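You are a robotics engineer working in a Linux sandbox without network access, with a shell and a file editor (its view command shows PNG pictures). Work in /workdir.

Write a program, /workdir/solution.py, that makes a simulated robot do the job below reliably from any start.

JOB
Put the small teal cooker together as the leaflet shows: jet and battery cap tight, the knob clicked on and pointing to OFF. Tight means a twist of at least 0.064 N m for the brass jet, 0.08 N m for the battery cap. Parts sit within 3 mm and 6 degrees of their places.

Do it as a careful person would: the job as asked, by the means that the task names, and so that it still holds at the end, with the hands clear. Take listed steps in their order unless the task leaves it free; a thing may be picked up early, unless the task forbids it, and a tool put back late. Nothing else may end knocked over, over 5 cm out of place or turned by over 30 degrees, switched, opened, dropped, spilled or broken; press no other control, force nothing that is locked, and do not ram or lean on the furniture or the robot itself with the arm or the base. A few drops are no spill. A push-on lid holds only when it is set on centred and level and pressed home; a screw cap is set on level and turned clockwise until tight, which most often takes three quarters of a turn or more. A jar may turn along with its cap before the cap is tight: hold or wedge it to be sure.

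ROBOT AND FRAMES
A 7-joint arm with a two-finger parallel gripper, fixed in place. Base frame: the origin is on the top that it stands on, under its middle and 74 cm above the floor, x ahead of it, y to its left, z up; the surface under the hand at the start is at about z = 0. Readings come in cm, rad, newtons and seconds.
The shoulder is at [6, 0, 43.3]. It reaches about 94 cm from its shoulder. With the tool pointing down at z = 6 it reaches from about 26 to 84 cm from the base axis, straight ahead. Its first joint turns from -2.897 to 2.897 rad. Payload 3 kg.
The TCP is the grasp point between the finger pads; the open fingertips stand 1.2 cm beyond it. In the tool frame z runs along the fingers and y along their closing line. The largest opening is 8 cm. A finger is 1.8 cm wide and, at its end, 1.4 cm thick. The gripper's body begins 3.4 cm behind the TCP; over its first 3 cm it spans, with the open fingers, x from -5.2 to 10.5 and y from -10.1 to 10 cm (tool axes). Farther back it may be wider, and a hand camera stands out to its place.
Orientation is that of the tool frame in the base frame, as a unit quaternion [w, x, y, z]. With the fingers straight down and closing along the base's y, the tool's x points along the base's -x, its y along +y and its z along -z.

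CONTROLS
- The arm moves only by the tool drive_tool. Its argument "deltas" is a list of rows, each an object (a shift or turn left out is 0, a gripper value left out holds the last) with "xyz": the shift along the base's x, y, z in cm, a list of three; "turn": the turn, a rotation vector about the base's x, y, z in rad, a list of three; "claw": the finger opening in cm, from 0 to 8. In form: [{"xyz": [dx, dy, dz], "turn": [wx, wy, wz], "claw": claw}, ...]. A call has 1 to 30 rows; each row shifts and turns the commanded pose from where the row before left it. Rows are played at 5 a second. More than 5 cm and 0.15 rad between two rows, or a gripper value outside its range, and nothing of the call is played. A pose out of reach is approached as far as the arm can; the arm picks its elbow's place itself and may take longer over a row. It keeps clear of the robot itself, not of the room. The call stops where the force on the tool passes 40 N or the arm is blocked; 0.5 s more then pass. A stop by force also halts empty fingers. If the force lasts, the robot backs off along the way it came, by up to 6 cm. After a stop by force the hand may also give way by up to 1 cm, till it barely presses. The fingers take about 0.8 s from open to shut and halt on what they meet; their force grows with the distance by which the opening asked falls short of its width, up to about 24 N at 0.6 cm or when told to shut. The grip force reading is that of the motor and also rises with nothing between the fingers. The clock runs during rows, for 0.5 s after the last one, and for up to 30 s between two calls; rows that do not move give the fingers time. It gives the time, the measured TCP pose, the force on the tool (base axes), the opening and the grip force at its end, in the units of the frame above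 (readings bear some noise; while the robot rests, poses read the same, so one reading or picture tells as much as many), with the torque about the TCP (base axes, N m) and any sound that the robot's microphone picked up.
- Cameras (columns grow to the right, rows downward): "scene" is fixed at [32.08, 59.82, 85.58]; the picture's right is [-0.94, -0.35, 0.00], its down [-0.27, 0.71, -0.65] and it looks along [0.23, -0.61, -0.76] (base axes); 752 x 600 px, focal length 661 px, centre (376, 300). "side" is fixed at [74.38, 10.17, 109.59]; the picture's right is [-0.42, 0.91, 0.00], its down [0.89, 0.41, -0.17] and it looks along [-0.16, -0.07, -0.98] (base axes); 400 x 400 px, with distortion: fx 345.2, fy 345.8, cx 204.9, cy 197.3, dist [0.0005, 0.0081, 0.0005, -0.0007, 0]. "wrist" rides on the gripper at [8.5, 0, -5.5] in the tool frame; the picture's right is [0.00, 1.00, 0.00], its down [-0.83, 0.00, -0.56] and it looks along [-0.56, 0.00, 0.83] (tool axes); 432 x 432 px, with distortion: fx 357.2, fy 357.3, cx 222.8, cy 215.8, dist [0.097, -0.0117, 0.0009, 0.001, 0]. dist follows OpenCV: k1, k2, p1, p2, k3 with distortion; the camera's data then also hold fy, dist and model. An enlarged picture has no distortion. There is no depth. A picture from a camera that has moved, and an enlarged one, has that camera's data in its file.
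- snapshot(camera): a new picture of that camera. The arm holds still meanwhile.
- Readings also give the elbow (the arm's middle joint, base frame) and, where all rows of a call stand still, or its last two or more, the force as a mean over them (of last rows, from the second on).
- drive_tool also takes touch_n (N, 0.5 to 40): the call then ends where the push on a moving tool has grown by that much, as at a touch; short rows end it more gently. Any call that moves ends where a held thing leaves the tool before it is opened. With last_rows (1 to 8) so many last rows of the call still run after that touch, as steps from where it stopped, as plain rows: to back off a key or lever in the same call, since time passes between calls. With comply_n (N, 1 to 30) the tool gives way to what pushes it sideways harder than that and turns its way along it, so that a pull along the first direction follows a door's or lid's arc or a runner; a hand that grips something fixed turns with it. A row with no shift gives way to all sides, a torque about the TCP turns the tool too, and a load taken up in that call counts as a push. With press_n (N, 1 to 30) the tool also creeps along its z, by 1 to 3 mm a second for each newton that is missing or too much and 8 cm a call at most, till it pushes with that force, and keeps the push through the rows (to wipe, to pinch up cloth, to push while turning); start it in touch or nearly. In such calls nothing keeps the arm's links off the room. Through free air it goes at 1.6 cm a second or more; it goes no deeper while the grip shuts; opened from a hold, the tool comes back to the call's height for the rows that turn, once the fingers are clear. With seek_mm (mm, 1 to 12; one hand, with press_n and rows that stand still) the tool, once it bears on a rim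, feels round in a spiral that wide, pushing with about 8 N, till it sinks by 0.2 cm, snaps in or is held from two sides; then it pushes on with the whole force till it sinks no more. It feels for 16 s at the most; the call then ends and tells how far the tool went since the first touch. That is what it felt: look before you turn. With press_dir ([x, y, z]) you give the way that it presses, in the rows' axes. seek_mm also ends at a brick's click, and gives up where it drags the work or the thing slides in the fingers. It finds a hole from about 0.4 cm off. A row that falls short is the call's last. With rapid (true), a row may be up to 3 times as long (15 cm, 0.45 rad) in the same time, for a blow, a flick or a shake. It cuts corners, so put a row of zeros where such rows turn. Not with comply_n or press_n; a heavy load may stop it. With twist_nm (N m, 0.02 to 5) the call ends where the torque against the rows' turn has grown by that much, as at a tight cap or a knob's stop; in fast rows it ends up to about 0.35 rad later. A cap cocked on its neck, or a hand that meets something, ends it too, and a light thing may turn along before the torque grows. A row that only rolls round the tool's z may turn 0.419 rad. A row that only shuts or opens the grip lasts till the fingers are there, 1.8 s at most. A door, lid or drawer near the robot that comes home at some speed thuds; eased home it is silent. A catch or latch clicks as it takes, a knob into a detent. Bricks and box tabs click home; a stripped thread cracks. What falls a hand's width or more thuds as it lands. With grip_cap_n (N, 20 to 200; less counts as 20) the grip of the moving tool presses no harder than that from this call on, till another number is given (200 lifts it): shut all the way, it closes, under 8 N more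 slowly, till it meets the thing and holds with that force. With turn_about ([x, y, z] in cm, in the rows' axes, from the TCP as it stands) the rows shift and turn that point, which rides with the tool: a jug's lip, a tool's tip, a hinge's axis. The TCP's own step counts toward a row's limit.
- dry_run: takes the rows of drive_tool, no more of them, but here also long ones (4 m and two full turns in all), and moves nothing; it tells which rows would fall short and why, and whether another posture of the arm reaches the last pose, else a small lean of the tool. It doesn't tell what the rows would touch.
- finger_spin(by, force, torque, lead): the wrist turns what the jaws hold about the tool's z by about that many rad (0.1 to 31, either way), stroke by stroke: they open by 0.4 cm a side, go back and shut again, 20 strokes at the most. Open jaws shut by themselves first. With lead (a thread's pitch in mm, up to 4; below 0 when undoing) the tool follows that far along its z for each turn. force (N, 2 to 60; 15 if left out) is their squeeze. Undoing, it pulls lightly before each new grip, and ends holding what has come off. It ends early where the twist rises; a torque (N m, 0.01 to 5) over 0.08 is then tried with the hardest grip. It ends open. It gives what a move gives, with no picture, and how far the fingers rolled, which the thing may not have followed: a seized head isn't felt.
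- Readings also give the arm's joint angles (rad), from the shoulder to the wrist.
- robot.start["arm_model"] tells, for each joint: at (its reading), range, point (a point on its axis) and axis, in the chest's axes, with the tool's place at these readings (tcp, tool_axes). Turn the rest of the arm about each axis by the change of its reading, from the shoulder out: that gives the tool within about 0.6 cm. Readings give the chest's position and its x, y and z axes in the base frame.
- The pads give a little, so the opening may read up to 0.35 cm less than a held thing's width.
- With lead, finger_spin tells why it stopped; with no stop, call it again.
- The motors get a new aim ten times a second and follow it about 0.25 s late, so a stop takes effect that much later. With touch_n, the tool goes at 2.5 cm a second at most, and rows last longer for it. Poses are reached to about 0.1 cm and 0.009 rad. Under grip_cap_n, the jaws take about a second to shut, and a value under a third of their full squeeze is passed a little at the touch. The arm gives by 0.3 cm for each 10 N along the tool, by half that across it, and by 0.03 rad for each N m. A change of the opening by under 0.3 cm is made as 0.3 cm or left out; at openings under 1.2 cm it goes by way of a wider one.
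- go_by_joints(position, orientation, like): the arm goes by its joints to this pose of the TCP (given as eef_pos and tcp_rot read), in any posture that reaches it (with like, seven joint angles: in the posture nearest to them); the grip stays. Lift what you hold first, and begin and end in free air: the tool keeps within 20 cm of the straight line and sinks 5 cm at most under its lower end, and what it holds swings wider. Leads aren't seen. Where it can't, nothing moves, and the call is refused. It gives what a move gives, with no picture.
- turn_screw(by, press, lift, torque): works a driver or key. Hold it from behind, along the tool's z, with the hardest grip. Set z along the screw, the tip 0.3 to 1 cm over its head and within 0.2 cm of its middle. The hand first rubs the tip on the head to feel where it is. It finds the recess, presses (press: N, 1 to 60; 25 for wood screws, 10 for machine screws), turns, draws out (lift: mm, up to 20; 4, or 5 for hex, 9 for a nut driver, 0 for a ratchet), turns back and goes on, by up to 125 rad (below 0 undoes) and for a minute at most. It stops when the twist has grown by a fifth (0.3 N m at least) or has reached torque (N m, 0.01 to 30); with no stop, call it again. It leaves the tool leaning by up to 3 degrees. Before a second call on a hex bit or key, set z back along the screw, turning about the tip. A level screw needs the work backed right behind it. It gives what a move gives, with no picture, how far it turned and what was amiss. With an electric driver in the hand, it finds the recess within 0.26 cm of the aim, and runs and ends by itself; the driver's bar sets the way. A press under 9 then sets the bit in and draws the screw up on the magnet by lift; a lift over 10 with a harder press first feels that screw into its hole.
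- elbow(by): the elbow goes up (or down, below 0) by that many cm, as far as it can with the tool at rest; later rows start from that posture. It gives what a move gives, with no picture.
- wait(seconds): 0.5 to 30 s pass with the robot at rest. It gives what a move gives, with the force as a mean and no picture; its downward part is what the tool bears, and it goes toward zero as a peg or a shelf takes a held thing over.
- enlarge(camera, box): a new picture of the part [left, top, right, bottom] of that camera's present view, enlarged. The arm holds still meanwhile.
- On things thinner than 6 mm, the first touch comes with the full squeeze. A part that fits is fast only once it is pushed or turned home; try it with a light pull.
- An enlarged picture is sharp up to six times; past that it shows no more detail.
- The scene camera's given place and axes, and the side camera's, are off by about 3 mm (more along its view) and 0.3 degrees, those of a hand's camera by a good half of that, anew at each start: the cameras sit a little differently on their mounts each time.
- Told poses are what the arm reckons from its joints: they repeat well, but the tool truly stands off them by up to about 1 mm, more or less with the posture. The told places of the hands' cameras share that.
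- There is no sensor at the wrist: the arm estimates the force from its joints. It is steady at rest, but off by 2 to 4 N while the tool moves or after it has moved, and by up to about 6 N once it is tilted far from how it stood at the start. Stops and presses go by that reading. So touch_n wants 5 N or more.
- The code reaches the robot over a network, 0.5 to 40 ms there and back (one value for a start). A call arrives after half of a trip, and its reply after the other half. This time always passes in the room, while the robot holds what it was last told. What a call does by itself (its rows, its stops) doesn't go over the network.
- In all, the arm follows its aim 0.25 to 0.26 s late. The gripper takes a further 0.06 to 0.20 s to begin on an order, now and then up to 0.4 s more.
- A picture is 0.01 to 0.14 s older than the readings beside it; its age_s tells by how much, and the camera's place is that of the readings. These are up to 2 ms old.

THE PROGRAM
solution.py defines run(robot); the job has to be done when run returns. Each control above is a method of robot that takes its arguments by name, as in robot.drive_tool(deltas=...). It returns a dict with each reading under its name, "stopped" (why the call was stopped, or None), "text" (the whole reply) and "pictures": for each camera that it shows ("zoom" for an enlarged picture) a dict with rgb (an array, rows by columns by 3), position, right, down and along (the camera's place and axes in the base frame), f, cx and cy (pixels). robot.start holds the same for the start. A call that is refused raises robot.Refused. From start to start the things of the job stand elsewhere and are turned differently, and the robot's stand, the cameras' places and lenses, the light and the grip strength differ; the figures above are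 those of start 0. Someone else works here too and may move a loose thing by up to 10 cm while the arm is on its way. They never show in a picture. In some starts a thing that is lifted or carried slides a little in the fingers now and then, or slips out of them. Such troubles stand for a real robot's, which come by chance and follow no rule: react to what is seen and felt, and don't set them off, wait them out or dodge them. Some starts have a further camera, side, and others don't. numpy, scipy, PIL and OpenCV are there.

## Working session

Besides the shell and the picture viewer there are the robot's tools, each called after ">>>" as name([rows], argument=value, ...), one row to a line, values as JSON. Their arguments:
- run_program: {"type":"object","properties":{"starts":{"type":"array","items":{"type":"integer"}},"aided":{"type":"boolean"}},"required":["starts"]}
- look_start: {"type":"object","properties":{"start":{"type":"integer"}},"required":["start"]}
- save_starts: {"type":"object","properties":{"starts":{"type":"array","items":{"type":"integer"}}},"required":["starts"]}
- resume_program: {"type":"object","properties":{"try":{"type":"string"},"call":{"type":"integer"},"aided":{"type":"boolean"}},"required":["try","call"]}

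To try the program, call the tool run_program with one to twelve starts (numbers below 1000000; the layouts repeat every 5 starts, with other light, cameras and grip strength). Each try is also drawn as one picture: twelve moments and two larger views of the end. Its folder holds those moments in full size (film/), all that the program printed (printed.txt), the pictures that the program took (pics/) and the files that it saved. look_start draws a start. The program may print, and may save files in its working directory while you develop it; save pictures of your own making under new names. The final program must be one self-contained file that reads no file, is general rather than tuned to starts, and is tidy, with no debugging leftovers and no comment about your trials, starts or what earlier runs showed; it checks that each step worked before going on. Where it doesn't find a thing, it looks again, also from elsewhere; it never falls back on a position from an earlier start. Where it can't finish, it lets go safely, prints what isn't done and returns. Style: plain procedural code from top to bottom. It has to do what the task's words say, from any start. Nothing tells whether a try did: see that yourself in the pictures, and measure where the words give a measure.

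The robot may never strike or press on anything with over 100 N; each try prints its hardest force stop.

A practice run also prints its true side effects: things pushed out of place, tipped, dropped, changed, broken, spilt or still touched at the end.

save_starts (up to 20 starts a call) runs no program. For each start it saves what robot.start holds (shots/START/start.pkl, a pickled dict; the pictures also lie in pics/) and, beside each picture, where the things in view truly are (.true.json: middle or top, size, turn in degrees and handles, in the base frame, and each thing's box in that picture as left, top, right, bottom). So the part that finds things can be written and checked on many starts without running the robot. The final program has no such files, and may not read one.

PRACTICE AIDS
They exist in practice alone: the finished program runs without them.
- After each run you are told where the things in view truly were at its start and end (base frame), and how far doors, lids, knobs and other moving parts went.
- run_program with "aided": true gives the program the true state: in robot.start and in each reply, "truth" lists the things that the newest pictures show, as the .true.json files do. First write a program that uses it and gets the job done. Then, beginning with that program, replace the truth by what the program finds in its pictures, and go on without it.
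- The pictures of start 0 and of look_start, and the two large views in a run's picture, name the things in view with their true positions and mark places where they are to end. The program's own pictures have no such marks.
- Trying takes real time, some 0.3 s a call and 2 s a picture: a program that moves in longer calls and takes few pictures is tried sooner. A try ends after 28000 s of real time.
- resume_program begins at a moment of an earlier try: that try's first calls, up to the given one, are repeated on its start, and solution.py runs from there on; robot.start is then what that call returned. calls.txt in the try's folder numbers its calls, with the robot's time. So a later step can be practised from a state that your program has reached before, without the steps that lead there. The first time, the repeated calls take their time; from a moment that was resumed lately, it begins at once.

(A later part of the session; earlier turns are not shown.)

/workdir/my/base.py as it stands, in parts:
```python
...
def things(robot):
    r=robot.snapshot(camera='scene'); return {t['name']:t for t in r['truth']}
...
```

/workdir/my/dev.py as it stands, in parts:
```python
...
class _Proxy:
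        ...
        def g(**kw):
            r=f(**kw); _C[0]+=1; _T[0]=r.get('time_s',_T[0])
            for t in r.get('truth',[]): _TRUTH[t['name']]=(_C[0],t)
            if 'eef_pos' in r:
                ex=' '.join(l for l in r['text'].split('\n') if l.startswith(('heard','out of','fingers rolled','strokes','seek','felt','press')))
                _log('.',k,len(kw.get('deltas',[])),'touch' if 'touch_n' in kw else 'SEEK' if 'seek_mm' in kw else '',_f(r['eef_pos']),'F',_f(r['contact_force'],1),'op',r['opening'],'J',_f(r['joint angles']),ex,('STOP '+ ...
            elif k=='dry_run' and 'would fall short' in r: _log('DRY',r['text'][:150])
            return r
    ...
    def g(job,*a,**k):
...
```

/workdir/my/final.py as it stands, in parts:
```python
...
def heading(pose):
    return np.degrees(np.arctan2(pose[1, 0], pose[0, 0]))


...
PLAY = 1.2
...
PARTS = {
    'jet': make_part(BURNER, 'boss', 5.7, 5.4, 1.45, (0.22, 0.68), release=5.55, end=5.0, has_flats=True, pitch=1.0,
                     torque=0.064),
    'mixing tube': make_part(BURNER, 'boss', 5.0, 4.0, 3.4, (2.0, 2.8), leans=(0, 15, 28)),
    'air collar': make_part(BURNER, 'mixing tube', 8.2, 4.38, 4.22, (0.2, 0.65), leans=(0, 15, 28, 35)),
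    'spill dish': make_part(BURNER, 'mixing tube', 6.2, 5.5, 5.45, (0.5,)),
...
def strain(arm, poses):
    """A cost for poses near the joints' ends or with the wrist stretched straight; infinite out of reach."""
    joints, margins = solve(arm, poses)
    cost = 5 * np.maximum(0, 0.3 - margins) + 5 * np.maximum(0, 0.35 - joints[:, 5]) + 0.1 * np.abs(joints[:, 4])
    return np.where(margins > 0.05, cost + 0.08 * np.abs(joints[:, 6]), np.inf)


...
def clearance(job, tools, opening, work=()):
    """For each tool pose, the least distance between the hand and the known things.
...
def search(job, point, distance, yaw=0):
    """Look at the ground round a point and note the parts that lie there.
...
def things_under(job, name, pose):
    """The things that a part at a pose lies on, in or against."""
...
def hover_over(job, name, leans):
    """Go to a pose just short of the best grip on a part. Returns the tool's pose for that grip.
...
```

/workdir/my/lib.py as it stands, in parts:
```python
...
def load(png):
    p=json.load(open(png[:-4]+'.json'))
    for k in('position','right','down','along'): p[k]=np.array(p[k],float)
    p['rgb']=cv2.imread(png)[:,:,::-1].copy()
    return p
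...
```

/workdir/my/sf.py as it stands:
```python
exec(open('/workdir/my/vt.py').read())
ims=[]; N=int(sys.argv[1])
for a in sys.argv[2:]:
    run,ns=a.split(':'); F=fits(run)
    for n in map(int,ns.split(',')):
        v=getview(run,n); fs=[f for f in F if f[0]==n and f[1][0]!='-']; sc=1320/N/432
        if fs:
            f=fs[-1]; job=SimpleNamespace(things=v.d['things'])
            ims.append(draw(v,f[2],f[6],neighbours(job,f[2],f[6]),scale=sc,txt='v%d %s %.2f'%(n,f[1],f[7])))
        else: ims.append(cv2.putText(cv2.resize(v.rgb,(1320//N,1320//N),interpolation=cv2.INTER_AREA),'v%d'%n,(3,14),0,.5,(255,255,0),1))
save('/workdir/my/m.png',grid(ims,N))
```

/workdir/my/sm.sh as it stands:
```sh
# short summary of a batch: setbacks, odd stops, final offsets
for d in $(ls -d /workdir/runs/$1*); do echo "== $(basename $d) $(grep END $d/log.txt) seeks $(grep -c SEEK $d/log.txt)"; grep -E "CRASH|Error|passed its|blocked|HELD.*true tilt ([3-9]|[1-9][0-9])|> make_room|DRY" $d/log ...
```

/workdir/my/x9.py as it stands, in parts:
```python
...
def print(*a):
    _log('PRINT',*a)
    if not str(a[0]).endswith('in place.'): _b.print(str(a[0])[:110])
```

>>> run_program(starts=[20,21,23,24,25,26,28,29,30,31,33,34], aided=true)

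```text
start 20: the program ran to its end; ended at 671 s after 375 calls; force stops 0; side effects: none; picture: runs/038_start20/film.png
truly, at the start (base frame, cm): small teal cooker middle [49.9, -8.3, 4.2], turned 136.0 degrees; mixing tube middle [39.9, 11.6, 3.1], turned 138.0 degrees; copper air collar middle [33.7, 16.9, 1.7], turned 138.0 degrees; spill dish middle [27.7, 5.4, 1.8], turned 138.0 degrees; burner cup middle [26.2, 22.3, 2.1], turned 138.0 degrees; brass flame ring middle [42.1, 19.8, 1.9], turned 138.0 degrees; black burner disc middle [35.0, 25.9, 1.7], turned 138.0 degrees; black pot rest middle [65.6, -31.6, 4.3], turned 135.0 degrees; spark battery middle [15.4, 11.0, 3.5], turned 138.0 degrees; chrome dial ring middle [83.0, -25.7, 1.5], turned 135.0 degrees; brass jet middle [71.0, -13.7, 1.9], turned 135.0 degrees; battery cap middle [20.0, 16.0, 2.4], turned 138.0 degrees; pointer knob middle [76.9, -19.6, 2.3], turned 135.0 degrees; cooker parts board middle [30.0, 14.0, 1.1], turned 138.0 degrees
truly, at the end (base frame, cm): small teal cooker middle [49.9, -8.3, 4.2], turned 136.0 degrees; mixing tube middle [48.7, -9.6, 6.1], turned 137.0 degrees; copper air collar middle [48.7, -9.6, 5.1], turned 94.0 degrees; spill dish middle [48.7, -9.7, 6.3], turned 144.0 degrees; burner cup middle [48.7, -9.7, 8.3], turned 74.0 degrees; brass flame ring middle [48.7, -9.6, 9.6], turned 94.0 degrees; black burner disc middle [48.7, -9.7, 10.5], turned 81.0 degrees; black pot rest middle [48.7, -9.7, 9.5], turned -44.0 degrees; spark battery middle [63.3, -4.6, 6.5], turned 173.0 degrees; chrome dial ring middle [53.3, 5.1, 6.7], turned -20.0 degrees; brass jet middle [48.6, -9.6, 5.9], turned -44.0 degrees; battery cap middle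 [63.3, -4.6, 8.0], turned 100.0 degrees; pointer knob middle [53.2, 5.1, 8.5], turned 136.0 degrees; cooker parts board middle [69.4, -27.7, 0.5], turned 135.0 degrees; cooker leaflet middle [29.3, -29.4, 13.3], turned 132.0 degrees
Setback: the burner disc is not where it was seen.
The cooker is put together.

start 21: the program ran to its end; ended at 701 s after 389 calls; force stops 0; side effects: none; picture: runs/038_start21/film.png
truly, at the start (base frame, cm): small teal cooker middle [28.3, -40.1, 4.2], turned 87.0 degrees; mixing tube middle [33.9, -20.9, 3.1], turned 90.0 degrees; copper air collar middle [33.7, -12.7, 1.7], turned 90.0 degrees; spill dish middle [21.1, -16.0, 1.8], turned 90.0 degrees; burner cup middle [32.6, -3.6, 2.1], turned 90.0 degrees; brass flame ring middle [41.5, -17.0, 1.9], turned 90.0 degrees; black burner disc middle [41.3, -7.6, 1.7], turned 90.0 degrees; black pot rest middle [23.2, -68.2, 4.3], turned 90.0 degrees; spark battery middle [17.0, -3.2, 3.5], turned 90.0 degrees; chrome dial ring middle [39.8, -76.3, 1.5], turned 90.0 degrees; brass jet middle [39.6, -59.3, 1.9], turned 90.0 degrees; battery cap middle [23.8, -3.1, 2.4], turned 90.0 degrees; pointer knob middle [39.7, -67.6, 2.3], turned 90.0 degrees; cooker parts board middle [29.1, -11.9, 1.1], turned 90.0 degrees
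truly, at the end (base frame, cm): small teal cooker middle [28.3, -40.0, 4.2], turned 87.0 degrees; mixing tube middle [26.5, -39.9, 6.1], turned 92.0 degrees; copper air collar middle [26.5, -40.0, 5.1], turned 50.0 degrees; spill dish middle [26.5, -40.0, 6.3], turned 108.0 degrees; burner cup middle [26.6, -39.9, 8.3], turned 36.0 degrees; brass flame ring middle [26.6, -39.9, 9.6], turned 68.0 degrees; black burner disc middle [26.6, -39.9, 10.5], turned 76.0 degrees; black pot rest middle [26.5, -40.1, 9.5], turned -93.0 degrees; spark battery middle [39.9, -47.6, 6.5], turned 51.0 degrees; chrome dial ring middle [40.6, -33.6, 6.7], turned -35.0 degrees; brass jet middle [26.5, -40.0, 5.9], turned 148.0 degrees; battery cap middle [39.9, -47.6, 8.0], turned 56.0 degrees; pointer knob middle [40.6, -33.6, 8.5], turned 87.0 degrees; cooker parts board middle [28.7, -68.2, 0.5], turned 90.0 degrees; cooker leaflet middle [-1.7, -40.5, 13.3], turned 84.0 degrees
Setback: the burner disc slipped out of the fingers.
The cooker is put together.

start 23: the program ran to its end; ended at 621 s after 354 calls; force stops 0; side effects: none; picture: runs/038_start23/film.png
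truly, at the start (base frame, cm): small teal cooker middle [49.8, -6.2, 4.2], turned 140.0 degrees; mixing tube middle [39.6, 11.2, 3.1], turned 134.0 degrees; copper air collar middle [33.7, 17.0, 1.7], turned 134.0 degrees; spill dish middle [26.9, 5.9, 1.8], turned 134.0 degrees; burner cup middle [26.7, 22.8, 2.1], turned 134.0 degrees; brass flame ring middle [42.4, 19.2, 1.9], turned 134.0 degrees; black burner disc middle [35.8, 25.8, 1.7], turned 134.0 degrees; black pot rest middle [66.0, -31.4, 4.3], turned 134.0 degrees; spark battery middle [15.1, 12.4, 3.5], turned 134.0 degrees; chrome dial ring middle [83.6, -25.8, 1.5], turned 134.0 degrees; brass jet middle [71.8, -13.6, 1.9], turned 134.0 degrees; battery cap middle [20.0, 17.1, 2.4], turned 134.0 degrees; pointer knob middle [77.6, -19.6, 2.3], turned 134.0 degrees; cooker leaflet middle [26.3, -29.8, 13.3], turned 130.0 degrees
truly, at the end (base frame, cm): small teal cooker middle [49.8, -6.2, 4.2], turned 140.0 degrees; mixing tube middle [48.7, -7.6, 6.1], turned 50.0 degrees; copper air collar middle [48.7, -7.7, 5.1], turned 93.0 degrees; spill dish middle [48.7, -7.7, 6.3], turned 74.0 degrees; burner cup middle [48.8, -7.6, 8.3], turned 73.0 degrees; brass flame ring middle [48.8, -7.6, 9.6], turned 135.0 degrees; black burner disc middle [48.8, -7.6, 10.5], turned 84.0 degrees; black pot rest middle [48.7, -7.7, 9.5], turned -40.0 degrees; spark battery middle [62.9, -1.6, 6.5], turned 175.0 degrees; chrome dial ring middle [52.1, 7.4, 6.7], turned -25.0 degrees; brass jet middle [48.6, -7.6, 5.9], turned -160.0 degrees; battery cap middle [62.9, -1.6, 8.0], turned 105.0 degrees; pointer knob middle [52.2, 7.4, 8.5], turned 140.0 degrees; cooker parts board middle [70.0, -27.6, 0.5],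 turned 134.0 degrees; cooker leaflet middle [26.3, -29.8, 13.3], turned 130.0 degrees
The cooker is put together.

start 24: the program ran to its end; ended at 738 s after 395 calls; force stops 0; side effects: none; picture: runs/038_start24/film.png
truly, at the start (base frame, cm): small teal cooker middle [28.6, -39.1, 4.2], turned 89.0 degrees; mixing tube middle [35.5, -19.5, 3.1], turned 91.0 degrees; copper air collar middle [35.1, -11.3, 1.7], turned 91.0 degrees; spill dish middle [22.6, -14.7, 1.8], turned 91.0 degrees; burner cup middle [34.0, -2.2, 2.1], turned 91.0 degrees; brass flame ring middle [43.0, -15.5, 1.9], turned 91.0 degrees; black burner disc middle [42.6, -6.1, 1.7], turned 91.0 degrees; black pot rest middle [23.5, -67.2, 4.3], turned 90.0 degrees; spark battery middle [18.4, -1.9, 3.5], turned 91.0 degrees; chrome dial ring middle [40.0, -75.3, 1.5], turned 90.0 degrees; brass jet middle [39.9, -58.3, 1.9], turned 90.0 degrees; battery cap middle [25.2, -1.8, 2.4], turned 91.0 degrees; pointer knob middle [39.9, -66.6, 2.3], turned 90.0 degrees; cooker parts board middle [30.5, -10.5, 1.1], turned 91.0 degrees
truly, at the end (base frame, cm): small teal cooker middle [28.6, -39.0, 4.2], turned 89.0 degrees; mixing tube middle [26.8, -38.9, 6.1], turned 89.0 degrees; copper air collar middle [26.8, -39.0, 5.1], turned 50.0 degrees; spill dish middle [26.8, -39.0, 6.3], turned 110.0 degrees; burner cup middle [26.8, -38.9, 8.3], turned 29.0 degrees; brass flame ring middle [26.8, -38.9, 9.6], turned 56.0 degrees; black burner disc middle [26.8, -38.9, 10.5], turned -51.0 degrees; black pot rest middle [26.7, -39.1, 9.5], turned -91.0 degrees; spark battery middle [40.3, -46.3, 6.5], turned 119.0 degrees; chrome dial ring middle [40.7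, -32.2, 6.7], turned -41.0 degrees; brass jet middle [26.7, -39.0, 5.9], turned -91.0 degrees; battery cap middle [40.4, -46.3, 8.0], turned 55.0 degrees; pointer knob middle [40.7, -32.3, 8.5], turned 88.0 degrees; cooker parts board middle [29.0, -67.2, 0.5], turned 90.0 degrees; cooker leaflet middle [-4.0, -42.4, 13.3], turned 100.0 degrees
Setback: the mixing tube is not where it was seen.
Setback: the burner disc slipped out of the fingers.
The cooker is put together.

start 25: the program ran to its end; ended at 631 s after 356 calls; force stops 0; side effects: none; picture: runs/038_start25/film.png
truly, at the start (base frame, cm): small teal cooker middle [49.9, -8.3, 4.2], turned 136.0 degrees; mixing tube middle [39.9, 11.6, 3.1], turned 138.0 degrees; copper air collar middle [33.7, 16.9, 1.7], turned 138.0 degrees; spill dish middle [27.7, 5.4, 1.8], turned 138.0 degrees; burner cup middle [26.2, 22.3, 2.1], turned 138.0 degrees; brass flame ring middle [42.1, 19.8, 1.9], turned 138.0 degrees; black burner disc middle [35.0, 25.9, 1.7], turned 138.0 degrees; black pot rest middle [65.6, -31.6, 4.3], turned 135.0 degrees; spark battery middle [15.4, 11.0, 3.5], turned 138.0 degrees; chrome dial ring middle [83.0, -25.7, 1.5], turned 135.0 degrees; brass jet middle [71.0, -13.7, 1.9], turned 135.0 degrees; battery cap middle [20.0, 16.0, 2.4], turned 138.0 degrees; pointer knob middle [76.9, -19.6, 2.3], turned 135.0 degrees; cooker leaflet middle [29.3, -29.4, 13.3], turned 132.0 degrees; cooker parts board middle [69.4, -27.7, 0.5], turned 135.0 degrees; cooker parts board middle [30.0, 14.0, 1.1], turned 138.0 degrees
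truly, at the end (base frame, cm): small teal cooker middle [50.0, -8.3, 4.2], turned 136.0 degrees; mixing tube middle [48.7, -9.7, 6.1], turned 136.0 degrees; copper air collar middle [48.7, -9.7, 5.1], turned 94.0 degrees; spill dish middle [48.7, -9.7, 6.3], turned 145.0 degrees; burner cup middle [48.7, -9.7, 8.3], turned 74.0 degrees; brass flame ring middle [48.7, -9.6, 9.6], turned 94.0 degrees; black burner disc middle [48.8, -9.7, 10.5], turned 84.0 degrees; black pot rest middle [48.7, -9.8, 9.5], turned -44.0 degrees; spark battery middle [63.4, -4.7, 6.5], turned 174.0 degrees; chrome dial ring middle [53.3, 5.0, 6.7], turned -20.0 degrees; brass jet middle [48.7, -9.7, 5.9], turned -44.0 degrees; battery cap middle [63.3, -4.7, 8.0], turned 99.0 degrees; pointer knob middle [53.3, 5.1, 8.5], turned 137.0 degrees; cooker parts board middle [69.4, -27.7, 0.5], turned 135.0 degrees; cooker leaflet middle [29.3, -29.4, 13.3], turned 132.0 degrees
The cooker is put together.

start 26: the program ran to its end; ended at 897 s after 482 calls; force stops 0; side effects: none; picture: runs/038_start26/film.png
truly, at the start (base frame, cm): small teal cooker middle [28.3, -40.1, 4.2], turned 87.0 degrees; mixing tube middle [33.9, -20.9, 3.1], turned 90.0 degrees; copper air collar middle [33.7, -12.7, 1.7], turned 90.0 degrees; spill dish middle [21.1, -16.0, 1.8], turned 90.0 degrees; burner cup middle [32.6, -3.6, 2.1], turned 90.0 degrees; brass flame ring middle [41.5, -17.0, 1.9], turned 90.0 degrees; black burner disc middle [41.3, -7.6, 1.7], turned 90.0 degrees; black pot rest middle [23.2, -68.2, 4.3], turned 90.0 degrees; spark battery middle [17.0, -3.2, 3.5], turned 90.0 degrees; chrome dial ring middle [39.8, -76.3, 1.5], turned 90.0 degrees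; brass jet middle [39.6, -59.3, 1.9], turned 90.0 degrees; battery cap middle [23.8, -3.1, 2.4], turned 90.0 degrees; pointer knob middle [39.7, -67.6, 2.3], turned 90.0 degrees; cooker leaflet middle [-1.7, -40.5, 13.3], turned 84.0 degrees; cooker parts board middle [29.1, -11.9, 1.1], turned 90.0 degrees
truly, at the end (base frame, cm): small teal cooker middle [28.3, -40.1, 4.2], turned 87.0 degrees; mixing tube middle [26.5, -39.9, 6.1], turned 87.0 degrees; copper air collar middle [26.5, -39.9, 5.1], turned 47.0 degrees; spill dish middle [26.5, -39.9, 6.3], turned 108.0 degrees; burner cup middle [26.5, -40.0, 8.3], turned 37.0 degrees; brass flame ring middle [26.6, -40.0, 9.6], turned 68.0 degrees; black burner disc middle [26.6, -40.0, 10.5], turned 37.0 degrees; black pot rest middle [26.5, -40.1, 9.5], turned -93.0 degrees; spark battery middle [39.9, -47.7, 6.5], turned 113.0 degrees; chrome dial ring middle [40.6, -33.7, 6.7], turned -42.0 degrees; brass jet middle [26.5, -40.0, 5.9], turned 148.0 degrees; battery cap middle [39.9, -47.6, 8.0], turned 53.0 degrees; pointer knob middle [40.6, -33.7, 8.5], turned 87.0 degrees; cooker parts board middle [28.7, -68.2, 0.5], turned 90.0 degrees; cooker leaflet middle [-1.7, -40.5, 13.3], turned 84.0 degrees
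Setback: the battery is not where it was seen.
Setback: the battery is not where it was seen.
Setback: the battery is not where it was seen.
Setback: the battery does not go into its place.
The cooker is put together.

start 28: the program ran to its end; ended at 619 s after 354 calls; force stops 0; side effects: none; picture: runs/038_start28/film.png
truly, at the start (base frame, cm): small teal cooker middle [49.8, -6.3, 4.2], turned 140.0 degrees; mixing tube middle [39.6, 11.2, 3.1], turned 134.0 degrees; copper air collar middle [33.8, 16.9, 1.7], turned 134.0 degrees; spill dish middle [26.9, 5.9, 1.8], turned 134.0 degrees; burner cup middle [26.7, 22.8, 2.1], turned 134.0 degrees; brass flame ring middle [42.4, 19.2, 1.9], turned 134.0 degrees; black burner disc middle [35.8, 25.8, 1.7], turned 134.0 degrees; black pot rest middle [66.0, -31.4, 4.3], turned 134.0 degrees; spark battery middle [15.1, 12.4, 3.5], turned 134.0 degrees; chrome dial ring middle [83.6, -25.9, 1.5], turned 134.0 degrees; brass jet middle [71.8, -13.6, 1.9], turned 134.0 degrees; battery cap middle [20.0, 17.1, 2.4], turned 134.0 degrees; pointer knob middle [77.5, -19.6, 2.3], turned 134.0 degrees; cooker leaflet middle [26.3, -29.9, 13.3], turned 130.0 degrees; cooker parts board middle [70.0, -27.6, 0.5], turned 134.0 degrees
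truly, at the end (base frame, cm): small teal cooker middle [49.8, -6.2, 4.2], turned 140.0 degrees; mixing tube middle [48.6, -7.7, 6.1], turned 47.0 degrees; copper air collar middle [48.5, -7.7, 5.1], turned 93.0 degrees; spill dish middle [48.7, -7.7, 6.3], turned 72.0 degrees; burner cup middle [48.6, -7.7, 8.3], turned 73.0 degrees; brass flame ring middle [48.6, -7.7, 9.6], turned 134.0 degrees; black burner disc middle [48.6, -7.7, 10.5], turned 83.0 degrees; black pot rest middle [48.7, -7.8, 9.5], turned -40.0 degrees; spark battery middle [62.9, -1.7, 6.5], turned 174.0 degrees; chrome dial ring middle [52.1, 7.4, 6.7], turned -16.0 degrees; brass jet middle [48.6, -7.7, 5.9], turned -160.0 degrees; battery cap middle [62.9, -1.6, 8.0], turned 99.0 degrees; pointer knob middle [52.2, 7.4, 8.5], turned 140.0 degrees; cooker parts board middle [70.0, -27.6, 0.5], turned 134.0 degrees; cooker leaflet middle [26.3, -29.9, 13.3], turned 130.0 degrees
The cooker is put together.

start 29: the program ran to its end; ended at 627 s after 360 calls; force stops 0; side effects: none; picture: runs/038_start29/film.png
truly, at the start (base frame, cm): small teal cooker middle [28.6, -39.1, 4.2], turned 89.0 degrees; mixing tube middle [35.5, -19.5, 3.1], turned 91.0 degrees; copper air collar middle [35.1, -11.3, 1.7], turned 91.0 degrees; spill dish middle [22.6, -14.7, 1.8], turned 91.0 degrees; burner cup middle [34.0, -2.2, 2.1], turned 91.0 degrees; brass flame ring middle [43.0, -15.5, 1.9], turned 91.0 degrees; black burner disc middle [42.6, -6.1, 1.7], turned 91.0 degrees; black pot rest middle [23.5, -67.2, 4.3], turned 90.0 degrees; spark battery middle [18.4, -1.9, 3.5], turned 91.0 degrees; chrome dial ring middle [40.0, -75.3, 1.5], turned 90.0 degrees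; brass jet middle [39.9, -58.3, 1.9], turned 90.0 degrees; battery cap middle [25.2, -1.8, 2.4], turned 91.0 degrees; pointer knob middle [39.9, -66.6, 2.3], turned 90.0 degrees; cooker leaflet middle [-4.0, -42.4, 13.3], turned 100.0 degrees
truly, at the end (base frame, cm): small teal cooker middle [28.6, -39.0, 4.2], turned 89.0 degrees; mixing tube middle [26.8, -39.0, 6.1], turned 88.0 degrees; copper air collar middle [26.9, -39.0, 5.1], turned 49.0 degrees; spill dish middle [26.7, -38.9, 6.3], turned 100.0 degrees; burner cup middle [26.9, -39.0, 8.3], turned 30.0 degrees; brass flame ring middle [26.8, -39.0, 9.6], turned 60.0 degrees; black burner disc middle [26.8, -39.1, 10.5], turned 39.0 degrees; black pot rest middle [26.7, -39.0, 9.5], turned -91.0 degrees; spark battery middle [40.4, -46.4, 6.5], turned 123.0 degrees; chrome dial ring middle [40.8, -32.4, 6.7], turned -41.0 degrees; brass jet middle [26.8, -39.0, 5.9], turned 151.0 degrees; battery cap middle [40.4, -46.3, 8.0], turned 53.0 degrees; pointer knob middle [40.7, -32.3, 8.5], turned 88.0 degrees; cooker parts board middle [29.0, -67.2, 0.5], turned 90.0 degrees; cooker leaflet middle [-4.0, -42.4, 13.3], turned 100.0 degrees
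The cooker is put together.

start 30: the program ran to its end; ended at 621 s after 355 calls; force stops 0; side effects: none; picture: runs/038_start30/film.png
truly, at the start (base frame, cm): small teal cooker middle [49.9, -8.3, 4.2], turned 136.0 degrees; mixing tube middle [39.9, 11.6, 3.1], turned 138.0 degrees; copper air collar middle [33.7, 16.9, 1.7], turned 138.0 degrees; spill dish middle [27.7, 5.4, 1.8], turned 138.0 degrees; burner cup middle [26.2, 22.3, 2.1], turned 138.0 degrees; brass flame ring middle [42.1, 19.8, 1.9], turned 138.0 degrees; black burner disc middle [35.0, 25.9, 1.7], turned 138.0 degrees; black pot rest middle [65.6, -31.6, 4.3], turned 135.0 degrees; spark battery middle [15.4, 11.0, 3.5], turned 138.0 degrees; chrome dial ring middle [83.0, -25.7, 1.5], turned 135.0 degrees; brass jet middle [71.0, -13.7, 1.9], turned 135.0 degrees; battery cap middle [20.0, 16.0, 2.4], turned 138.0 degrees; pointer knob middle [76.9, -19.6, 2.3], turned 135.0 degrees; cooker leaflet middle [29.3, -29.4, 13.3], turned 132.0 degrees; cooker parts board middle [69.4, -27.7, 0.5], turned 135.0 degrees
truly, at the end (base frame, cm): small teal cooker middle [49.9, -8.3, 4.2], turned 136.0 degrees; mixing tube middle [48.6, -9.5, 6.1], turned 137.0 degrees; copper air collar middle [48.6, -9.5, 5.1], turned 94.0 degrees; spill dish middle [48.6, -9.7, 6.3], turned 144.0 degrees; burner cup middle [48.5, -9.5, 8.3], turned 74.0 degrees; brass flame ring middle [48.5, -9.5, 9.6], turned 94.0 degrees; black burner disc middle [48.5, -9.5, 10.5], turned 84.0 degrees; black pot rest middle [48.6, -9.7, 9.5], turned -45.0 degrees; spark battery middle [63.3, -4.6, 6.5], turned 175.0 degrees; chrome dial ring middle [53.2, 5.1, 6.7], turned -19.0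 degrees; brass jet middle [48.6, -9.6, 5.9], turned -47.0 degrees; battery cap middle [63.3, -4.6, 8.0], turned 98.0 degrees; pointer knob middle [53.2, 5.2, 8.5], turned 137.0 degrees; cooker parts board middle [69.4, -27.7, 0.5], turned 135.0 degrees; cooker leaflet middle [29.3, -29.4, 13.3], turned 132.0 degrees
The cooker is put together.

start 31: the program ran to its end; ended at 745 s after 411 calls; force stops 0; side effects: none; picture: runs/038_start31/film.png
truly, at the start (base frame, cm): small teal cooker middle [28.3, -40.1, 4.2], turned 87.0 degrees; mixing tube middle [33.9, -20.9, 3.1], turned 90.0 degrees; copper air collar middle [33.7, -12.7, 1.7], turned 90.0 degrees; spill dish middle [21.1, -15.9, 1.8], turned 90.0 degrees; burner cup middle [32.6, -3.6, 2.1], turned 90.0 degrees; brass flame ring middle [41.5, -17.0, 1.9], turned 90.0 degrees; black burner disc middle [41.3, -7.6, 1.7], turned 90.0 degrees; black pot rest middle [23.2, -68.2, 4.3], turned 90.0 degrees; spark battery middle [17.0, -3.2, 3.5], turned 90.0 degrees; chrome dial ring middle [39.8, -76.3, 1.5], turned 90.0 degrees; brass jet middle [39.6, -59.3, 1.9], turned 90.0 degrees; battery cap middle [23.8, -3.1, 2.4], turned 90.0 degrees; pointer knob middle [39.7, -67.6, 2.3], turned 90.0 degrees; cooker parts board middle [29.1, -11.9, 1.1], turned 90.0 degrees
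truly, at the end (base frame, cm): small teal cooker middle [28.3, -40.0, 4.2], turned 87.0 degrees; mixing tube middle [26.5, -40.0, 6.1], turned 87.0 degrees; copper air collar middle [26.6, -40.0, 5.1], turned 47.0 degrees; spill dish middle [26.5, -40.0, 6.3], turned 108.0 degrees; burner cup middle [26.6, -40.0, 8.3], turned 37.0 degrees; brass flame ring middle [26.6, -40.0, 9.6], turned 67.0 degrees; black burner disc middle [26.7, -40.1, 10.5], turned 38.0 degrees; black pot rest middle [26.6, -40.0, 9.5], turned -93.0 degrees; spark battery middle [39.8, -47.6, 6.5], turned 46.0 degrees; chrome dial ring middle [40.6, -33.7, 6.7], turned -42.0 degrees; brass jet middle [26.5, -39.9, 5.9], turned 147.0 degrees; battery cap middle [39.9, -47.6, 8.0], turned 52.0 degrees; pointer knob middle [40.6, -33.6, 8.5], turned 88.0 degrees; cooker parts board middle [28.7, -68.2, 0.5], turned 90.0 degrees; cooker leaflet middle [-1.7, -40.5, 13.3], turned 84.0 degrees
Setback: the battery is not where it was seen.
Setback: the battery is not where it was seen.
The cooker is put together.

start 33: the program ran to its end; ended at 627 s after 356 calls; force stops 0; side effects: none; picture: runs/038_start33/film.png
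truly, at the start (base frame, cm): small teal cooker middle [49.8, -6.2, 4.2], turned 140.0 degrees; mixing tube middle [39.6, 11.2, 3.1], turned 134.0 degrees; copper air collar middle [33.7, 17.0, 1.7], turned 134.0 degrees; spill dish middle [26.9, 5.9, 1.8], turned 134.0 degrees; burner cup middle [26.7, 22.8, 2.1], turned 134.0 degrees; brass flame ring middle [42.4, 19.2, 1.9], turned 134.0 degrees; black burner disc middle [35.8, 25.8, 1.7], turned 134.0 degrees; black pot rest middle [66.0, -31.4, 4.3], turned 134.0 degrees; spark battery middle [15.1, 12.4, 3.5], turned 134.0 degrees; chrome dial ring middle [83.6, -25.8, 1.5], turned 134.0 degrees; brass jet middle [71.8, -13.6, 1.9], turned 134.0 degrees; battery cap middle [20.0, 17.1, 2.4], turned 134.0 degrees; pointer knob middle [77.6, -19.6, 2.3], turned 134.0 degrees; cooker leaflet middle [26.3, -29.8, 13.3], turned 130.0 degrees
truly, at the end (base frame, cm): small teal cooker middle [49.8, -6.2, 4.2], turned 140.0 degrees; mixing tube middle [48.7, -7.7, 6.1], turned 50.0 degrees; copper air collar middle [48.6, -7.7, 5.1], turned 94.0 degrees; spill dish middle [48.6, -7.6, 6.3], turned 73.0 degrees; burner cup middle [48.6, -7.7, 8.3], turned 74.0 degrees; brass flame ring middle [48.6, -7.7, 9.6], turned 135.0 degrees; black burner disc middle [48.7, -7.6, 10.5], turned 83.0 degrees; black pot rest middle [48.7, -7.6, 9.5], turned -40.0 degrees; spark battery middle [62.9, -1.6, 6.5], turned 173.0 degrees; chrome dial ring middle [52.3, 7.4, 6.7], turned -17.0 degrees; brass jet middle [48.6, -7.6, 5.9], turned -160.0 degrees; battery cap middle [62.9, -1.6, 8.0], turned 99.0 degrees; pointer knob middle [52.2, 7.4, 8.5], turned 140.0 degrees; cooker parts board middle [70.0, -27.6, 0.5],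 turned 134.0 degrees; cooker leaflet middle [26.3, -29.8, 13.3], turned 130.0 degrees
The cooker is put together.

start 34: the program ran to its end; ended at 692 s after 386 calls; force stops 0; side effects: none; picture: runs/038_start34/film.png
truly, at the start (base frame, cm): small teal cooker middle [28.6, -39.1, 4.2], turned 89.0 degrees; mixing tube middle [35.5, -19.5, 3.1], turned 91.0 degrees; copper air collar middle [35.1, -11.3, 1.7], turned 91.0 degrees; spill dish middle [22.6, -14.7, 1.8], turned 91.0 degrees; burner cup middle [34.0, -2.2, 2.1], turned 91.0 degrees; brass flame ring middle [43.0, -15.5, 1.9], turned 91.0 degrees; black burner disc middle [42.6, -6.1, 1.7], turned 91.0 degrees; black pot rest middle [23.5, -67.2, 4.3], turned 90.0 degrees; spark battery middle [18.4, -1.9, 3.5], turned 91.0 degrees; chrome dial ring middle [40.0, -75.3, 1.5], turned 90.0 degrees; brass jet middle [39.9, -58.3, 1.9], turned 90.0 degrees; battery cap middle [25.2, -1.8, 2.4], turned 91.0 degrees; pointer knob middle [39.9, -66.6, 2.3], turned 90.0 degrees; cooker parts board middle [30.5, -10.5, 1.1], turned 91.0 degrees
truly, at the end (base frame, cm): small teal cooker middle [28.6, -39.1, 4.2], turned 89.0 degrees; mixing tube middle [26.7, -39.0, 6.1], turned 88.0 degrees; copper air collar middle [26.7, -39.1, 5.1], turned 46.0 degrees; spill dish middle [26.7, -38.9, 6.3], turned 99.0 degrees; burner cup middle [26.7, -39.0, 8.3], turned 30.0 degrees; brass flame ring middle [26.7, -39.0, 9.6], turned 60.0 degrees; black burner disc middle [26.7, -39.0, 10.5], turned -102.0 degrees; black pot rest middle [26.6, -39.0, 9.5], turned -91.0 degrees; chrome dial ring middle [40.8, -32.3, 6.7], turned -36.0 degrees; brass jet middle [26.8, -39.0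, 5.9], turned 149.0 degrees; battery cap middle [40.4, -46.3, 8.0], turned 56.0 degrees; pointer knob middle [40.7, -32.3, 8.5], turned 88.0 degrees; cooker parts board middle [29.0, -67.2, 0.5], turned 90.0 degrees; cooker leaflet middle [-4.0, -42.4, 13.3], turned 100.0 degrees
Setback: the burner disc slipped out of the fingers.
The cooker is put together.
```

```bash
cd /workdir; sh my/sm.sh 038 | cut -c1-150 | awk '/^==/{h=$0;next}{if(h)print h;h="";print}' | head -30; grep -h "PRINT Setback.*slipped" runs/0{2,3}*/log.txt | awk '{print $6,$7}' | sort | uniq -c; echo; grep -E "FIT.*\|mixing tube" runs/038_start21/log.txt | head -8| sed -E 's/ t [0-9.]+//; s/d \[[^]]*\]//' | cut -c1-150; echo; for s in 26 31; do grep -E "FIT.*\|battery\||GRIP battery y|PRINT Set" runs/038_start$s/log.txt | sed -E 's/ t [0-9.]+//; s/d \[[^]]*\]//; s/yaw [-0-9.]+ tilt/t/; s/yaw [0-9.]+$//' | cut -c1-125 | head -32; echo; done
```

```text
== 038_start21 389 701 END real 1114 cpu 78 seeks 3
160 290 HELD burner cup err [-0.02 0.29 0.80] true tilt 5 est tilt 0.3 change [-0.13 0.14 -0.10]
165 295 HELD burner cup err [-0.04 0.20 0.79] true tilt 9 est tilt 8.8 change [-0.11 -0.05 -0.17]
== 038_start26 482 897 END real 1365 cpu 141 seeks 4
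236 405 DRY would fall short: row 7, 8 (row 7: the arm would meet the robot's body; short by 0.5 cm and 0.0 rad; no clear posture 
== 038_start29 360 627 END real 943 cpu 54 seeks 2
140 260 HELD spill dish err [0.05 -0.05 0.46] true tilt 3 est tilt 2.6 change [0.02 -0.06 0.01]
== 038_start31 411 744 END real 1145 cpu 108 seeks 1
213 346 DRY would fall short: row 15 (row 15: the arm would meet the robot's body; short by 1.4 cm and 0.0 rad; no clear posture r
238 403 DRY would fall short: row 6, 7 (row 6: the arm would meet the robot's body; short by 0.5 cm and 0.0 rad; no clear posture 
== 038_start33 356 627 END real 956 cpu 55 seeks 1
140 266 HELD spill dish err [0.06 0.00 0.35] true tilt 3 est tilt 2.3 change [0.05 0.03 0.01]
== 038_start34 386 692 END real 1027 cpu 105 seeks 0
376 677 HELD pot rest err [0.00 -0.16 0.71] true tilt 4 est tilt 3.8 change [-0.01 0.45 -0.33]
      1 battery slipped
      1 burner cup
      6 burner disc
      1 mixing tube
      2 pot rest
      2 spill dish

27 25 FIT v14 closeup |mixing tube| s 0.69 [33.90 -20.97 1.00] yaw 1.4 tilt 0.0  TRUE err [0.00 -0.07 0.00] tilt 0 yaw 90.0
80 186 FIT v35 reach_for |mixing tube| s 0.59 [34.01 -20.89 1.00] yaw 1.9 tilt 0.0  TRUE err [0.11 0.01 0.00] tilt 0 yaw 90.0
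83 190 FIT v36 reach_for |mixing tube| s 0.60 [34.03 -20.91 1.00] yaw 1.5 tilt 0.0  TRUE err [0.13 -0.01 0.00] tilt 0 yaw 90.0
89 197 FIT v38 measure_grip |mixing tube| s 0.66 [26.99 -41.48 7.60] yaw -2.6 tilt 0.1  TRUE err [0.09 -0.08 0.00] tilt 0 yaw 86.0
93 205 FIT v39 measure_grip |mixing tube| s 0.65 [26.47 -40.04 4.03] yaw -4.5 tilt 0.2  TRUE err [0.07 -0.04 0.03] tilt 0 yaw 86.0
98 209 FIT v40 inspect |mixing tube| s 0.64 [26.37 -40.05 3.98] yaw -2.8 tilt 0.4  TRUE err [-0.03 -0.05 -0.02] tilt 0 yaw 86.0
110 225 FIT v43 carry_to_cooker |mixing tube| s 0.61 [26.36 -40.03 3.99] yaw -2.8 tilt 0.4  TRUE err [-0.04 -0.03 -0.01] tilt 0 yaw 86.0
135 258 FIT v49 carry_to_cooker |mixing tube| s 0.56 [26.47 -40.12 4.01] yaw -2.8 tilt 0.4  TRUE err [0.07 -0.02 0.01] tilt 0 yaw 86.0

30 23 FIT v18 closeup |battery| s 0.52 [17.04 -3.13 1.00] t 0.0  TRUE err [0.04 0.07 -0.00] tilt 0 
214 358 GRIP battery yaw -10 lean 45
215 358 FIT v71 reach_for |battery| s 0.59 [16.80 -3.07 1.00] t 0.0  TRUE err [-0.20 0.13 -0.00] tilt 0 
218 362 FIT v72 reach_for |battery| s 0.84 [17.25 -2.67 1.00] t 0.0  TRUE err [0.25 0.53 -0.00] tilt 0 
220 363 FIT v73 reach_for |battery| s 0.00 [17.25 -2.67 1.00] t 0.0  TRUE err [0.25 0.53 -0.00] tilt 0 
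222 365 PRINT Setback: the battery is not where it was seen.
227 373 FIT v75 closeup |battery| s 0.60 [17.06 -3.21 1.00] t 0.0  TRUE err [0.06 -0.01 0.00] tilt 0 
239 414 GRIP battery yaw -11 lean 45
240 414 FIT v79 reach_for |battery| s 0.48 [16.12 -2.88 0.87] t 0.0  TRUE err [-0.88 0.32 -0.13] tilt 0 
243 419 FIT v80 reach_for |battery| s 0.64 [16.57 -2.68 0.87] t 0.0  TRUE err [-0.43 0.52 -0.13] tilt 0 
245 420 FIT v81 reach_for |battery| s 0.00 [16.57 -2.68 0.87] t 0.0  TRUE err [-0.43 0.52 -0.13] tilt 0 
247 422 PRINT Setback: the battery is not where it was seen.
253 432 FIT v83 closeup |battery| s 0.61 [17.05 -3.21 1.00] t 0.0  TRUE err [0.05 -0.01 0.00] tilt 0 
264 472 GRIP battery yaw -19 lean 48
265 472 FIT v87 reach_for |battery| s 0.29 [15.45 -3.13 0.97] t 9.8  TRUE err [-1.55 0.07 -0.03] tilt 0 
268 477 FIT v88 reach_for |battery| s 0.01 [15.83 -3.20 0.97] t 9.8  TRUE err [-1.17 -0.00 -0.03] tilt 0 
270 479 PRINT Setback: the battery is not where it was seen.
275 487 FIT v90 closeup |battery| s 0.62 [17.05 -3.19 1.00] t 0.0  TRUE err [0.05 0.01 0.00] tilt 0 
286 525 GRIP battery yaw -16 lean 45
287 525 FIT v94 reach_for |battery| s 0.47 [16.19 -2.89 0.89] t 0.0  TRUE err [-0.81 0.31 -0.11] tilt 0 
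290 529 FIT v95 reach_for |battery| s 0.25 [16.22 -2.81 0.89] t 0.0  TRUE err [-0.78 0.39 -0.11] tilt 0 
298 540 FIT v97 measure_grip |battery| s 0.56 [40.19 -47.99 13.01] t 0.0  TRUE err [-0.11 0.61 0.21] tilt 0 
302 544 FIT v98 measure_grip |battery| s 0.58 [40.14 -47.71 8.06] t 0.1  TRUE err [-0.26 0.89 0.26] tilt 0 
304 561 FIT v99 measure_grip |battery| s 0.61 [40.23 -47.74 8.06] t 0.1  TRUE err [-0.17 0.96 0.26] tilt 1 
306 562 FIT v100 measure_grip |battery| s 0.60 [40.08 -47.71 9.07] t 0.2  TRUE err [-0.22 0.89 0.27] tilt 1 
310 566 FIT v101 measure_grip |battery| s 0.58 [40.17 -48.13 7.97] t 0.3  TRUE err [-0.13 0.57 0.17] tilt 1 
312 583 FIT v102 measure_grip |battery| s 0.62 [40.01 -47.77 8.10] t 0.5  TRUE err [-0.29 1.03 0.30] tilt 1 
314 584 FIT v103 measure_grip |battery| s 0.63 [39.86 -47.79 8.98] t 0.6  TRUE err [-0.24 0.91 0.28] tilt 2 
318 588 FIT v104 measure_grip |battery| s 0.54 [40.08 -47.88 8.02] t 0.2  TRUE err [-0.22 0.72 0.22] tilt 1 
320 605 FIT v105 measure_grip |battery| s 0.64 [40.06 -47.67 8.08] t 0.1  TRUE err [-0.24 1.03 0.28] tilt 1 
322 606 FIT v106 measure_grip |battery| s 0.63 [40.00 -47.93 8.94] t 0.1  TRUE err [-0.10 0.67 0.24] tilt 1 
322 606 PRINT Setback: the battery does not go into its place.

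30 22 FIT v18 closeup |battery| s 0.56 [17.14 -3.18 1.00] t 0.0  TRUE err [0.14 0.02 0.00] tilt 0 
216 356 GRIP battery yaw -10 lean 45
217 356 FIT v72 reach_for |battery| s 0.65 [16.95 -3.11 1.00] t 0.0  TRUE err [-0.05 0.09 0.00] tilt 0 
220 360 FIT v73 reach_for |battery| s 0.74 [17.33 -2.97 1.00] t 0.0  TRUE err [0.33 0.23 0.00] tilt 0 
222 361 FIT v74 reach_for |battery| s 0.00 [17.33 -2.97 1.00] t 0.0  TRUE err [0.33 0.23 0.00] tilt 0 
224 364 PRINT Setback: the battery is not where it was seen.
229 371 FIT v76 closeup |battery| s 0.64 [17.12 -3.18 1.00] t 0.0  TRUE err [0.12 0.02 0.00] tilt 0 
241 413 GRIP battery yaw -10 lean 45
242 413 FIT v80 reach_for |battery| s 0.63 [16.81 -3.10 0.96] t 0.0  TRUE err [-0.19 0.10 -0.04] tilt 0 
245 417 FIT v81 reach_for |battery| s 0.00 [16.81 -3.10 0.96] t 0.0  TRUE err [-0.19 0.10 -0.04] tilt 0 
247 420 PRINT Setback: the battery is not where it was seen.
253 429 FIT v83 closeup |battery| s 0.64 [17.11 -3.17 1.00] t 0.0  TRUE err [0.11 0.03 0.00] tilt 0 
264 468 GRIP battery yaw -18 lean 45
265 468 FIT v87 reach_for |battery| s 0.61 [16.96 -3.09 1.01] t 0.0  TRUE err [-0.04 0.11 0.01] tilt 0 
268 472 FIT v88 reach_for |battery| s 0.65 [17.15 -3.21 1.01] t 0.0  TRUE err [0.15 -0.01 0.01] tilt 0 
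270 473 FIT v89 reach_for |battery| s 0.63 [17.18 -3.19 1.01] t 0.0  TRUE err [0.18 0.01 0.01] tilt 0 
278 483 FIT v91 measure_grip |battery| s 0.65 [40.06 -47.76 10.71] t 1.6  TRUE err [0.16 -0.16 0.01] tilt 1 
282 491 FIT v92 measure_grip |battery| s 0.54 [39.98 -47.57 5.52] t 1.3  TRUE err [0.08 0.03 0.02] tilt 1 
287 496 FIT v93 inspect |battery| s 0.52 [39.96 -47.58 4.05] t 0.4  TRUE err [0.16 0.02 0.05] tilt 0 
```

```bash
cd /workdir; export OMP_NUM_THREADS=1; python3 my/sf.py 4 038_start26:71,72,79,80,87,94,95,97 038_start31:73,81,88,91; grep -h "GRIP battery y" runs/03[38]*/log.txt runs/027*/log.txt| awk '{print $6,$8}' | tr '\n' ';'; for s in 21 26 31 24 29 20 23; do grep -A3 "GRIP battery y" runs/038_start$s/log.txt | head -0; grep -B1 "GRIP battery y" runs/038_start$s/log.txt | head -1 | cut -c1-120; done
```

```text
-180 52;-10 45;-16 45;180 52;180 52;150 60;180 52;-20 45;-180 52;150 60;-180 52;-10 45;-11 45;-19 48;-16 45;150 28;-180 52;150 60;180 52;-10 45;-10 45;-18 45;180 52;150 60;180 52;180 52;-180 52;-180 52;180 52;-180 52;150 52;150 52;-180 60;243 426 . drive_tool 5  [20.90 -4.77 9.08] F [-1.4 0.0 0.9] op 2.52 J [-0.94 0.47 0.43 2.83 -0.42 0.73 -2.82]  
214 358 . drive_tool 6  [21.18 -3.88 9.12] F [-0.9 -0.4 -0.7] op 2.58 J [-0.73 0.45 0.36 2.83 -0.41 0.72 -2.88]  
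216 356 . drive_tool 6  [21.29 -3.91 9.11] F [1.0 1.0 0.0] op 2.53 J [-0.72 0.45 0.35 2.83 -0.41 0.72 -2.88]  
251 470 . drive_tool 12  [22.76 -4.44 7.49] F [0.5 -1.8 -1.8] op 2.55 J [-0.32 0.62 -0.04 2.59 0.19 0.99 -0.04]  
216 362 . drive_tool 12  [22.93 -4.55 7.52] F [0.7 1.6 0.2] op 2.55 J [-0.34 0.61 -0.03 2.59 0.18 0.99 -0.03]  
233 405 . drive_tool 12  [20.16 10.96 8.02] F [-0.4 0.8 -1.5] op 2.62 J [0.04 0.54 0.28 2.73 0.19 0.76 0.15]  
210 352 . drive_tool 12  [19.87 12.40 8.02] F [1.5 1.6 3.8] op 2.55 J [0.16 0.53 0.24 2.72 0.29 0.77 0.11]  
```

View /workdir/my/m.png

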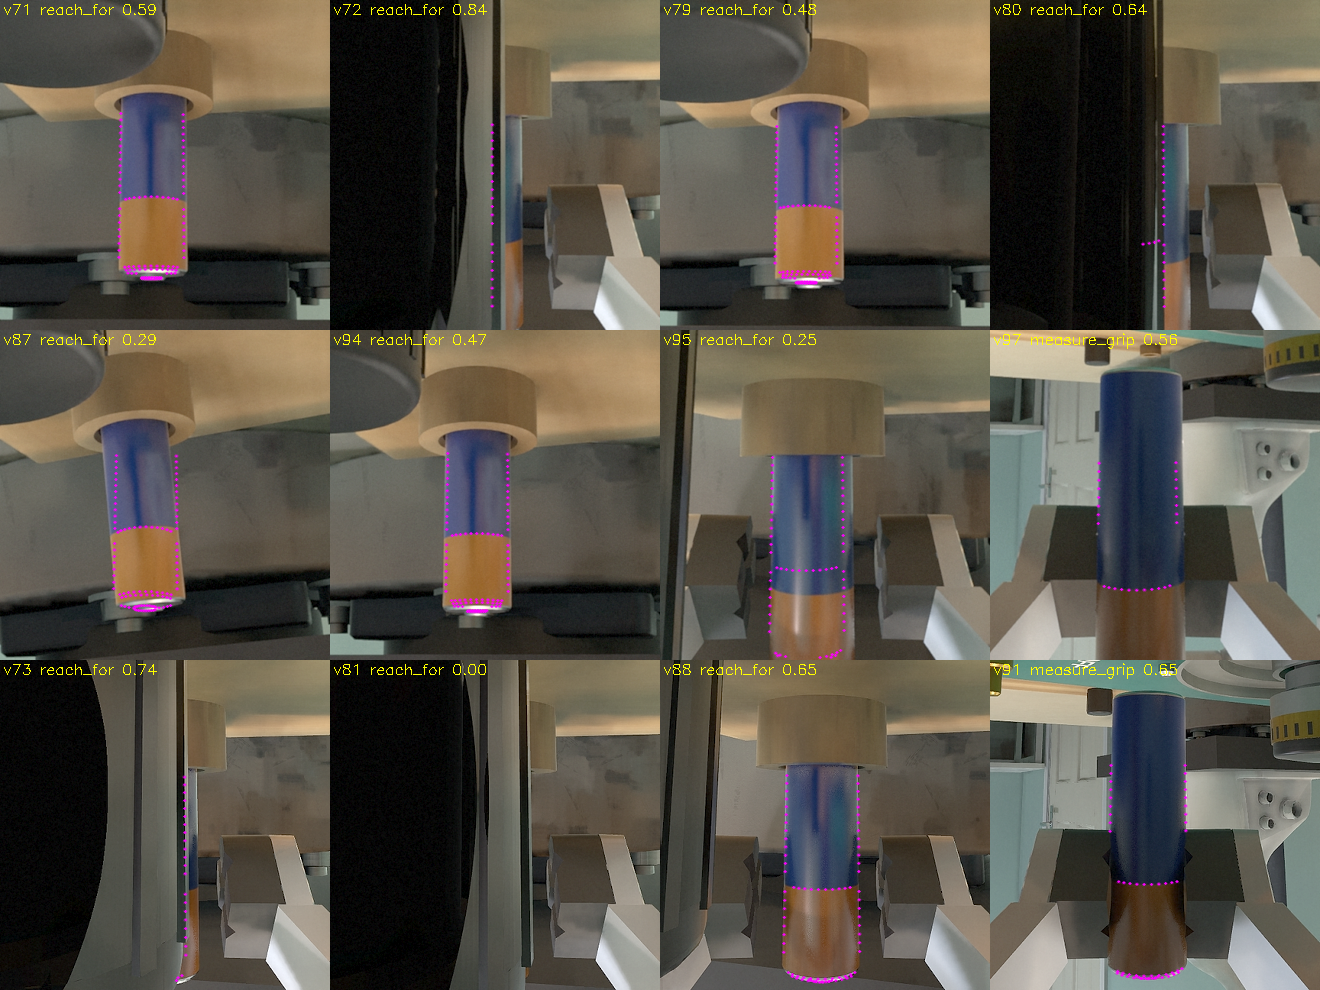

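```bash
cd /workdir; export OMP_NUM_THREADS=1; cat > my/ho.py <<'EOF'
import sys,glob,pickle,re
exec(open('/workdir/my/final.py').read())
def jobat(run,name):
    L=open('/workdir/runs/%s/log.txt'%run).read(); n=re.search(r'^(\d+) \d+ > fit_part %s$'%name,L,re.M).group(1)
    return SimpleNamespace(**pickle.load(open('/workdir/runs/%s/job_%s.pkl'%(run,n),'rb')))
def travel_to_best(job,ch,costs):
    seen=set()
    for i in np.argsort(costs):
        t=ch[i][1]; g=np.linalg.inv(t)@job.things[NAME]; lean=round(np.degrees(np.arctan2(g[0,2],-g[2,2]))); z=round(t[2,3],1)
        if (lean,z) in seen or not np.isfinite(costs[i]): continue
        seen.add((lean,z)); print('  lean',lean,'z',z,'yaw %.0f'%(heading(t)),'cost %.2f'%costs[i],'strain %.2f'%strain(job.arm,[t])[0],'gap %.2f'%min(clearance(job,ch[i],job.opening,things_under(job,NAME,job.things[NAME]))))
        if len(seen)>=int(sys.argv[2]): break
    return 0
if __name__=='__main__':
  NAME=sys.argv[1]
  for run in sys.argv[3:]:
    job=jobat(run,NAME); job.opening=PARTS[NAME].width+PLAY; print(run); hover_over(job,NAME,PARTS[NAME].leans)
EOF
python3 my/ho.py battery 7 038_start26 038_start31 038_start29 038_start20; grep -h "DRY\|GRIP battery y" runs/027_start1/log.txt runs/027_start6/log.txt runs/027_start11/log.txt 2>/dev/null| cut -c1-150
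```

```text
038_start26
  lean -45 z 4.8 yaw -10 cost 8.75 strain 0.93 gap 0.21
  lean 66 z 5.5 yaw 150 cost 9.67 strain 0.02 gap 0.07
  lean -45 z 5.7 yaw -20 cost 11.05 strain 1.03 gap 0.49
038_start31
  lean 66 z 4.6 yaw 150 cost 7.10 strain 0.02 gap 0.01
  lean -45 z 4.8 yaw -10 cost 8.73 strain 0.93 gap 0.21
  lean 66 z 5.5 yaw 150 cost 9.66 strain 0.02 gap 0.07
  lean -45 z 5.7 yaw -20 cost 10.83 strain 1.02 gap 0.59
038_start29
  lean 60 z 4.0 yaw 150 cost 4.75 strain 0.03 gap 0.05
  lean 60 z 4.7 yaw 150 cost 6.61 strain 0.03 gap 0.17
  lean 66 z 4.6 yaw 150 cost 7.03 strain 0.02 gap 0.05
  lean -45 z 4.8 yaw -10 cost 8.46 strain 0.81 gap 0.21
  lean 60 z 5.6 yaw 150 cost 9.04 strain 0.03 gap 0.30
  lean -45 z 5.7 yaw -20 cost 9.56 strain 0.92 gap 1.11
  lean 66 z 5.5 yaw 150 cost 9.58 strain 0.02 gap 0.12
038_start20
  lean 52 z 4.1 yaw 180 cost 3.27 strain 0.09 gap 0.72
  lean 60 z 4.0 yaw -170 cost 4.35 strain 0.06 gap 0.27
  lean 52 z 4.8 yaw 180 cost 6.54 strain 0.13 gap 0.15
  lean 60 z 4.7 yaw 180 cost 6.69 strain 0.07 gap 0.16
  lean 66 z 4.6 yaw 180 cost 6.81 strain 0.06 gap 0.19
  lean -45 z 4.8 yaw -0 cost 8.64 strain 0.78 gap 0.16
```

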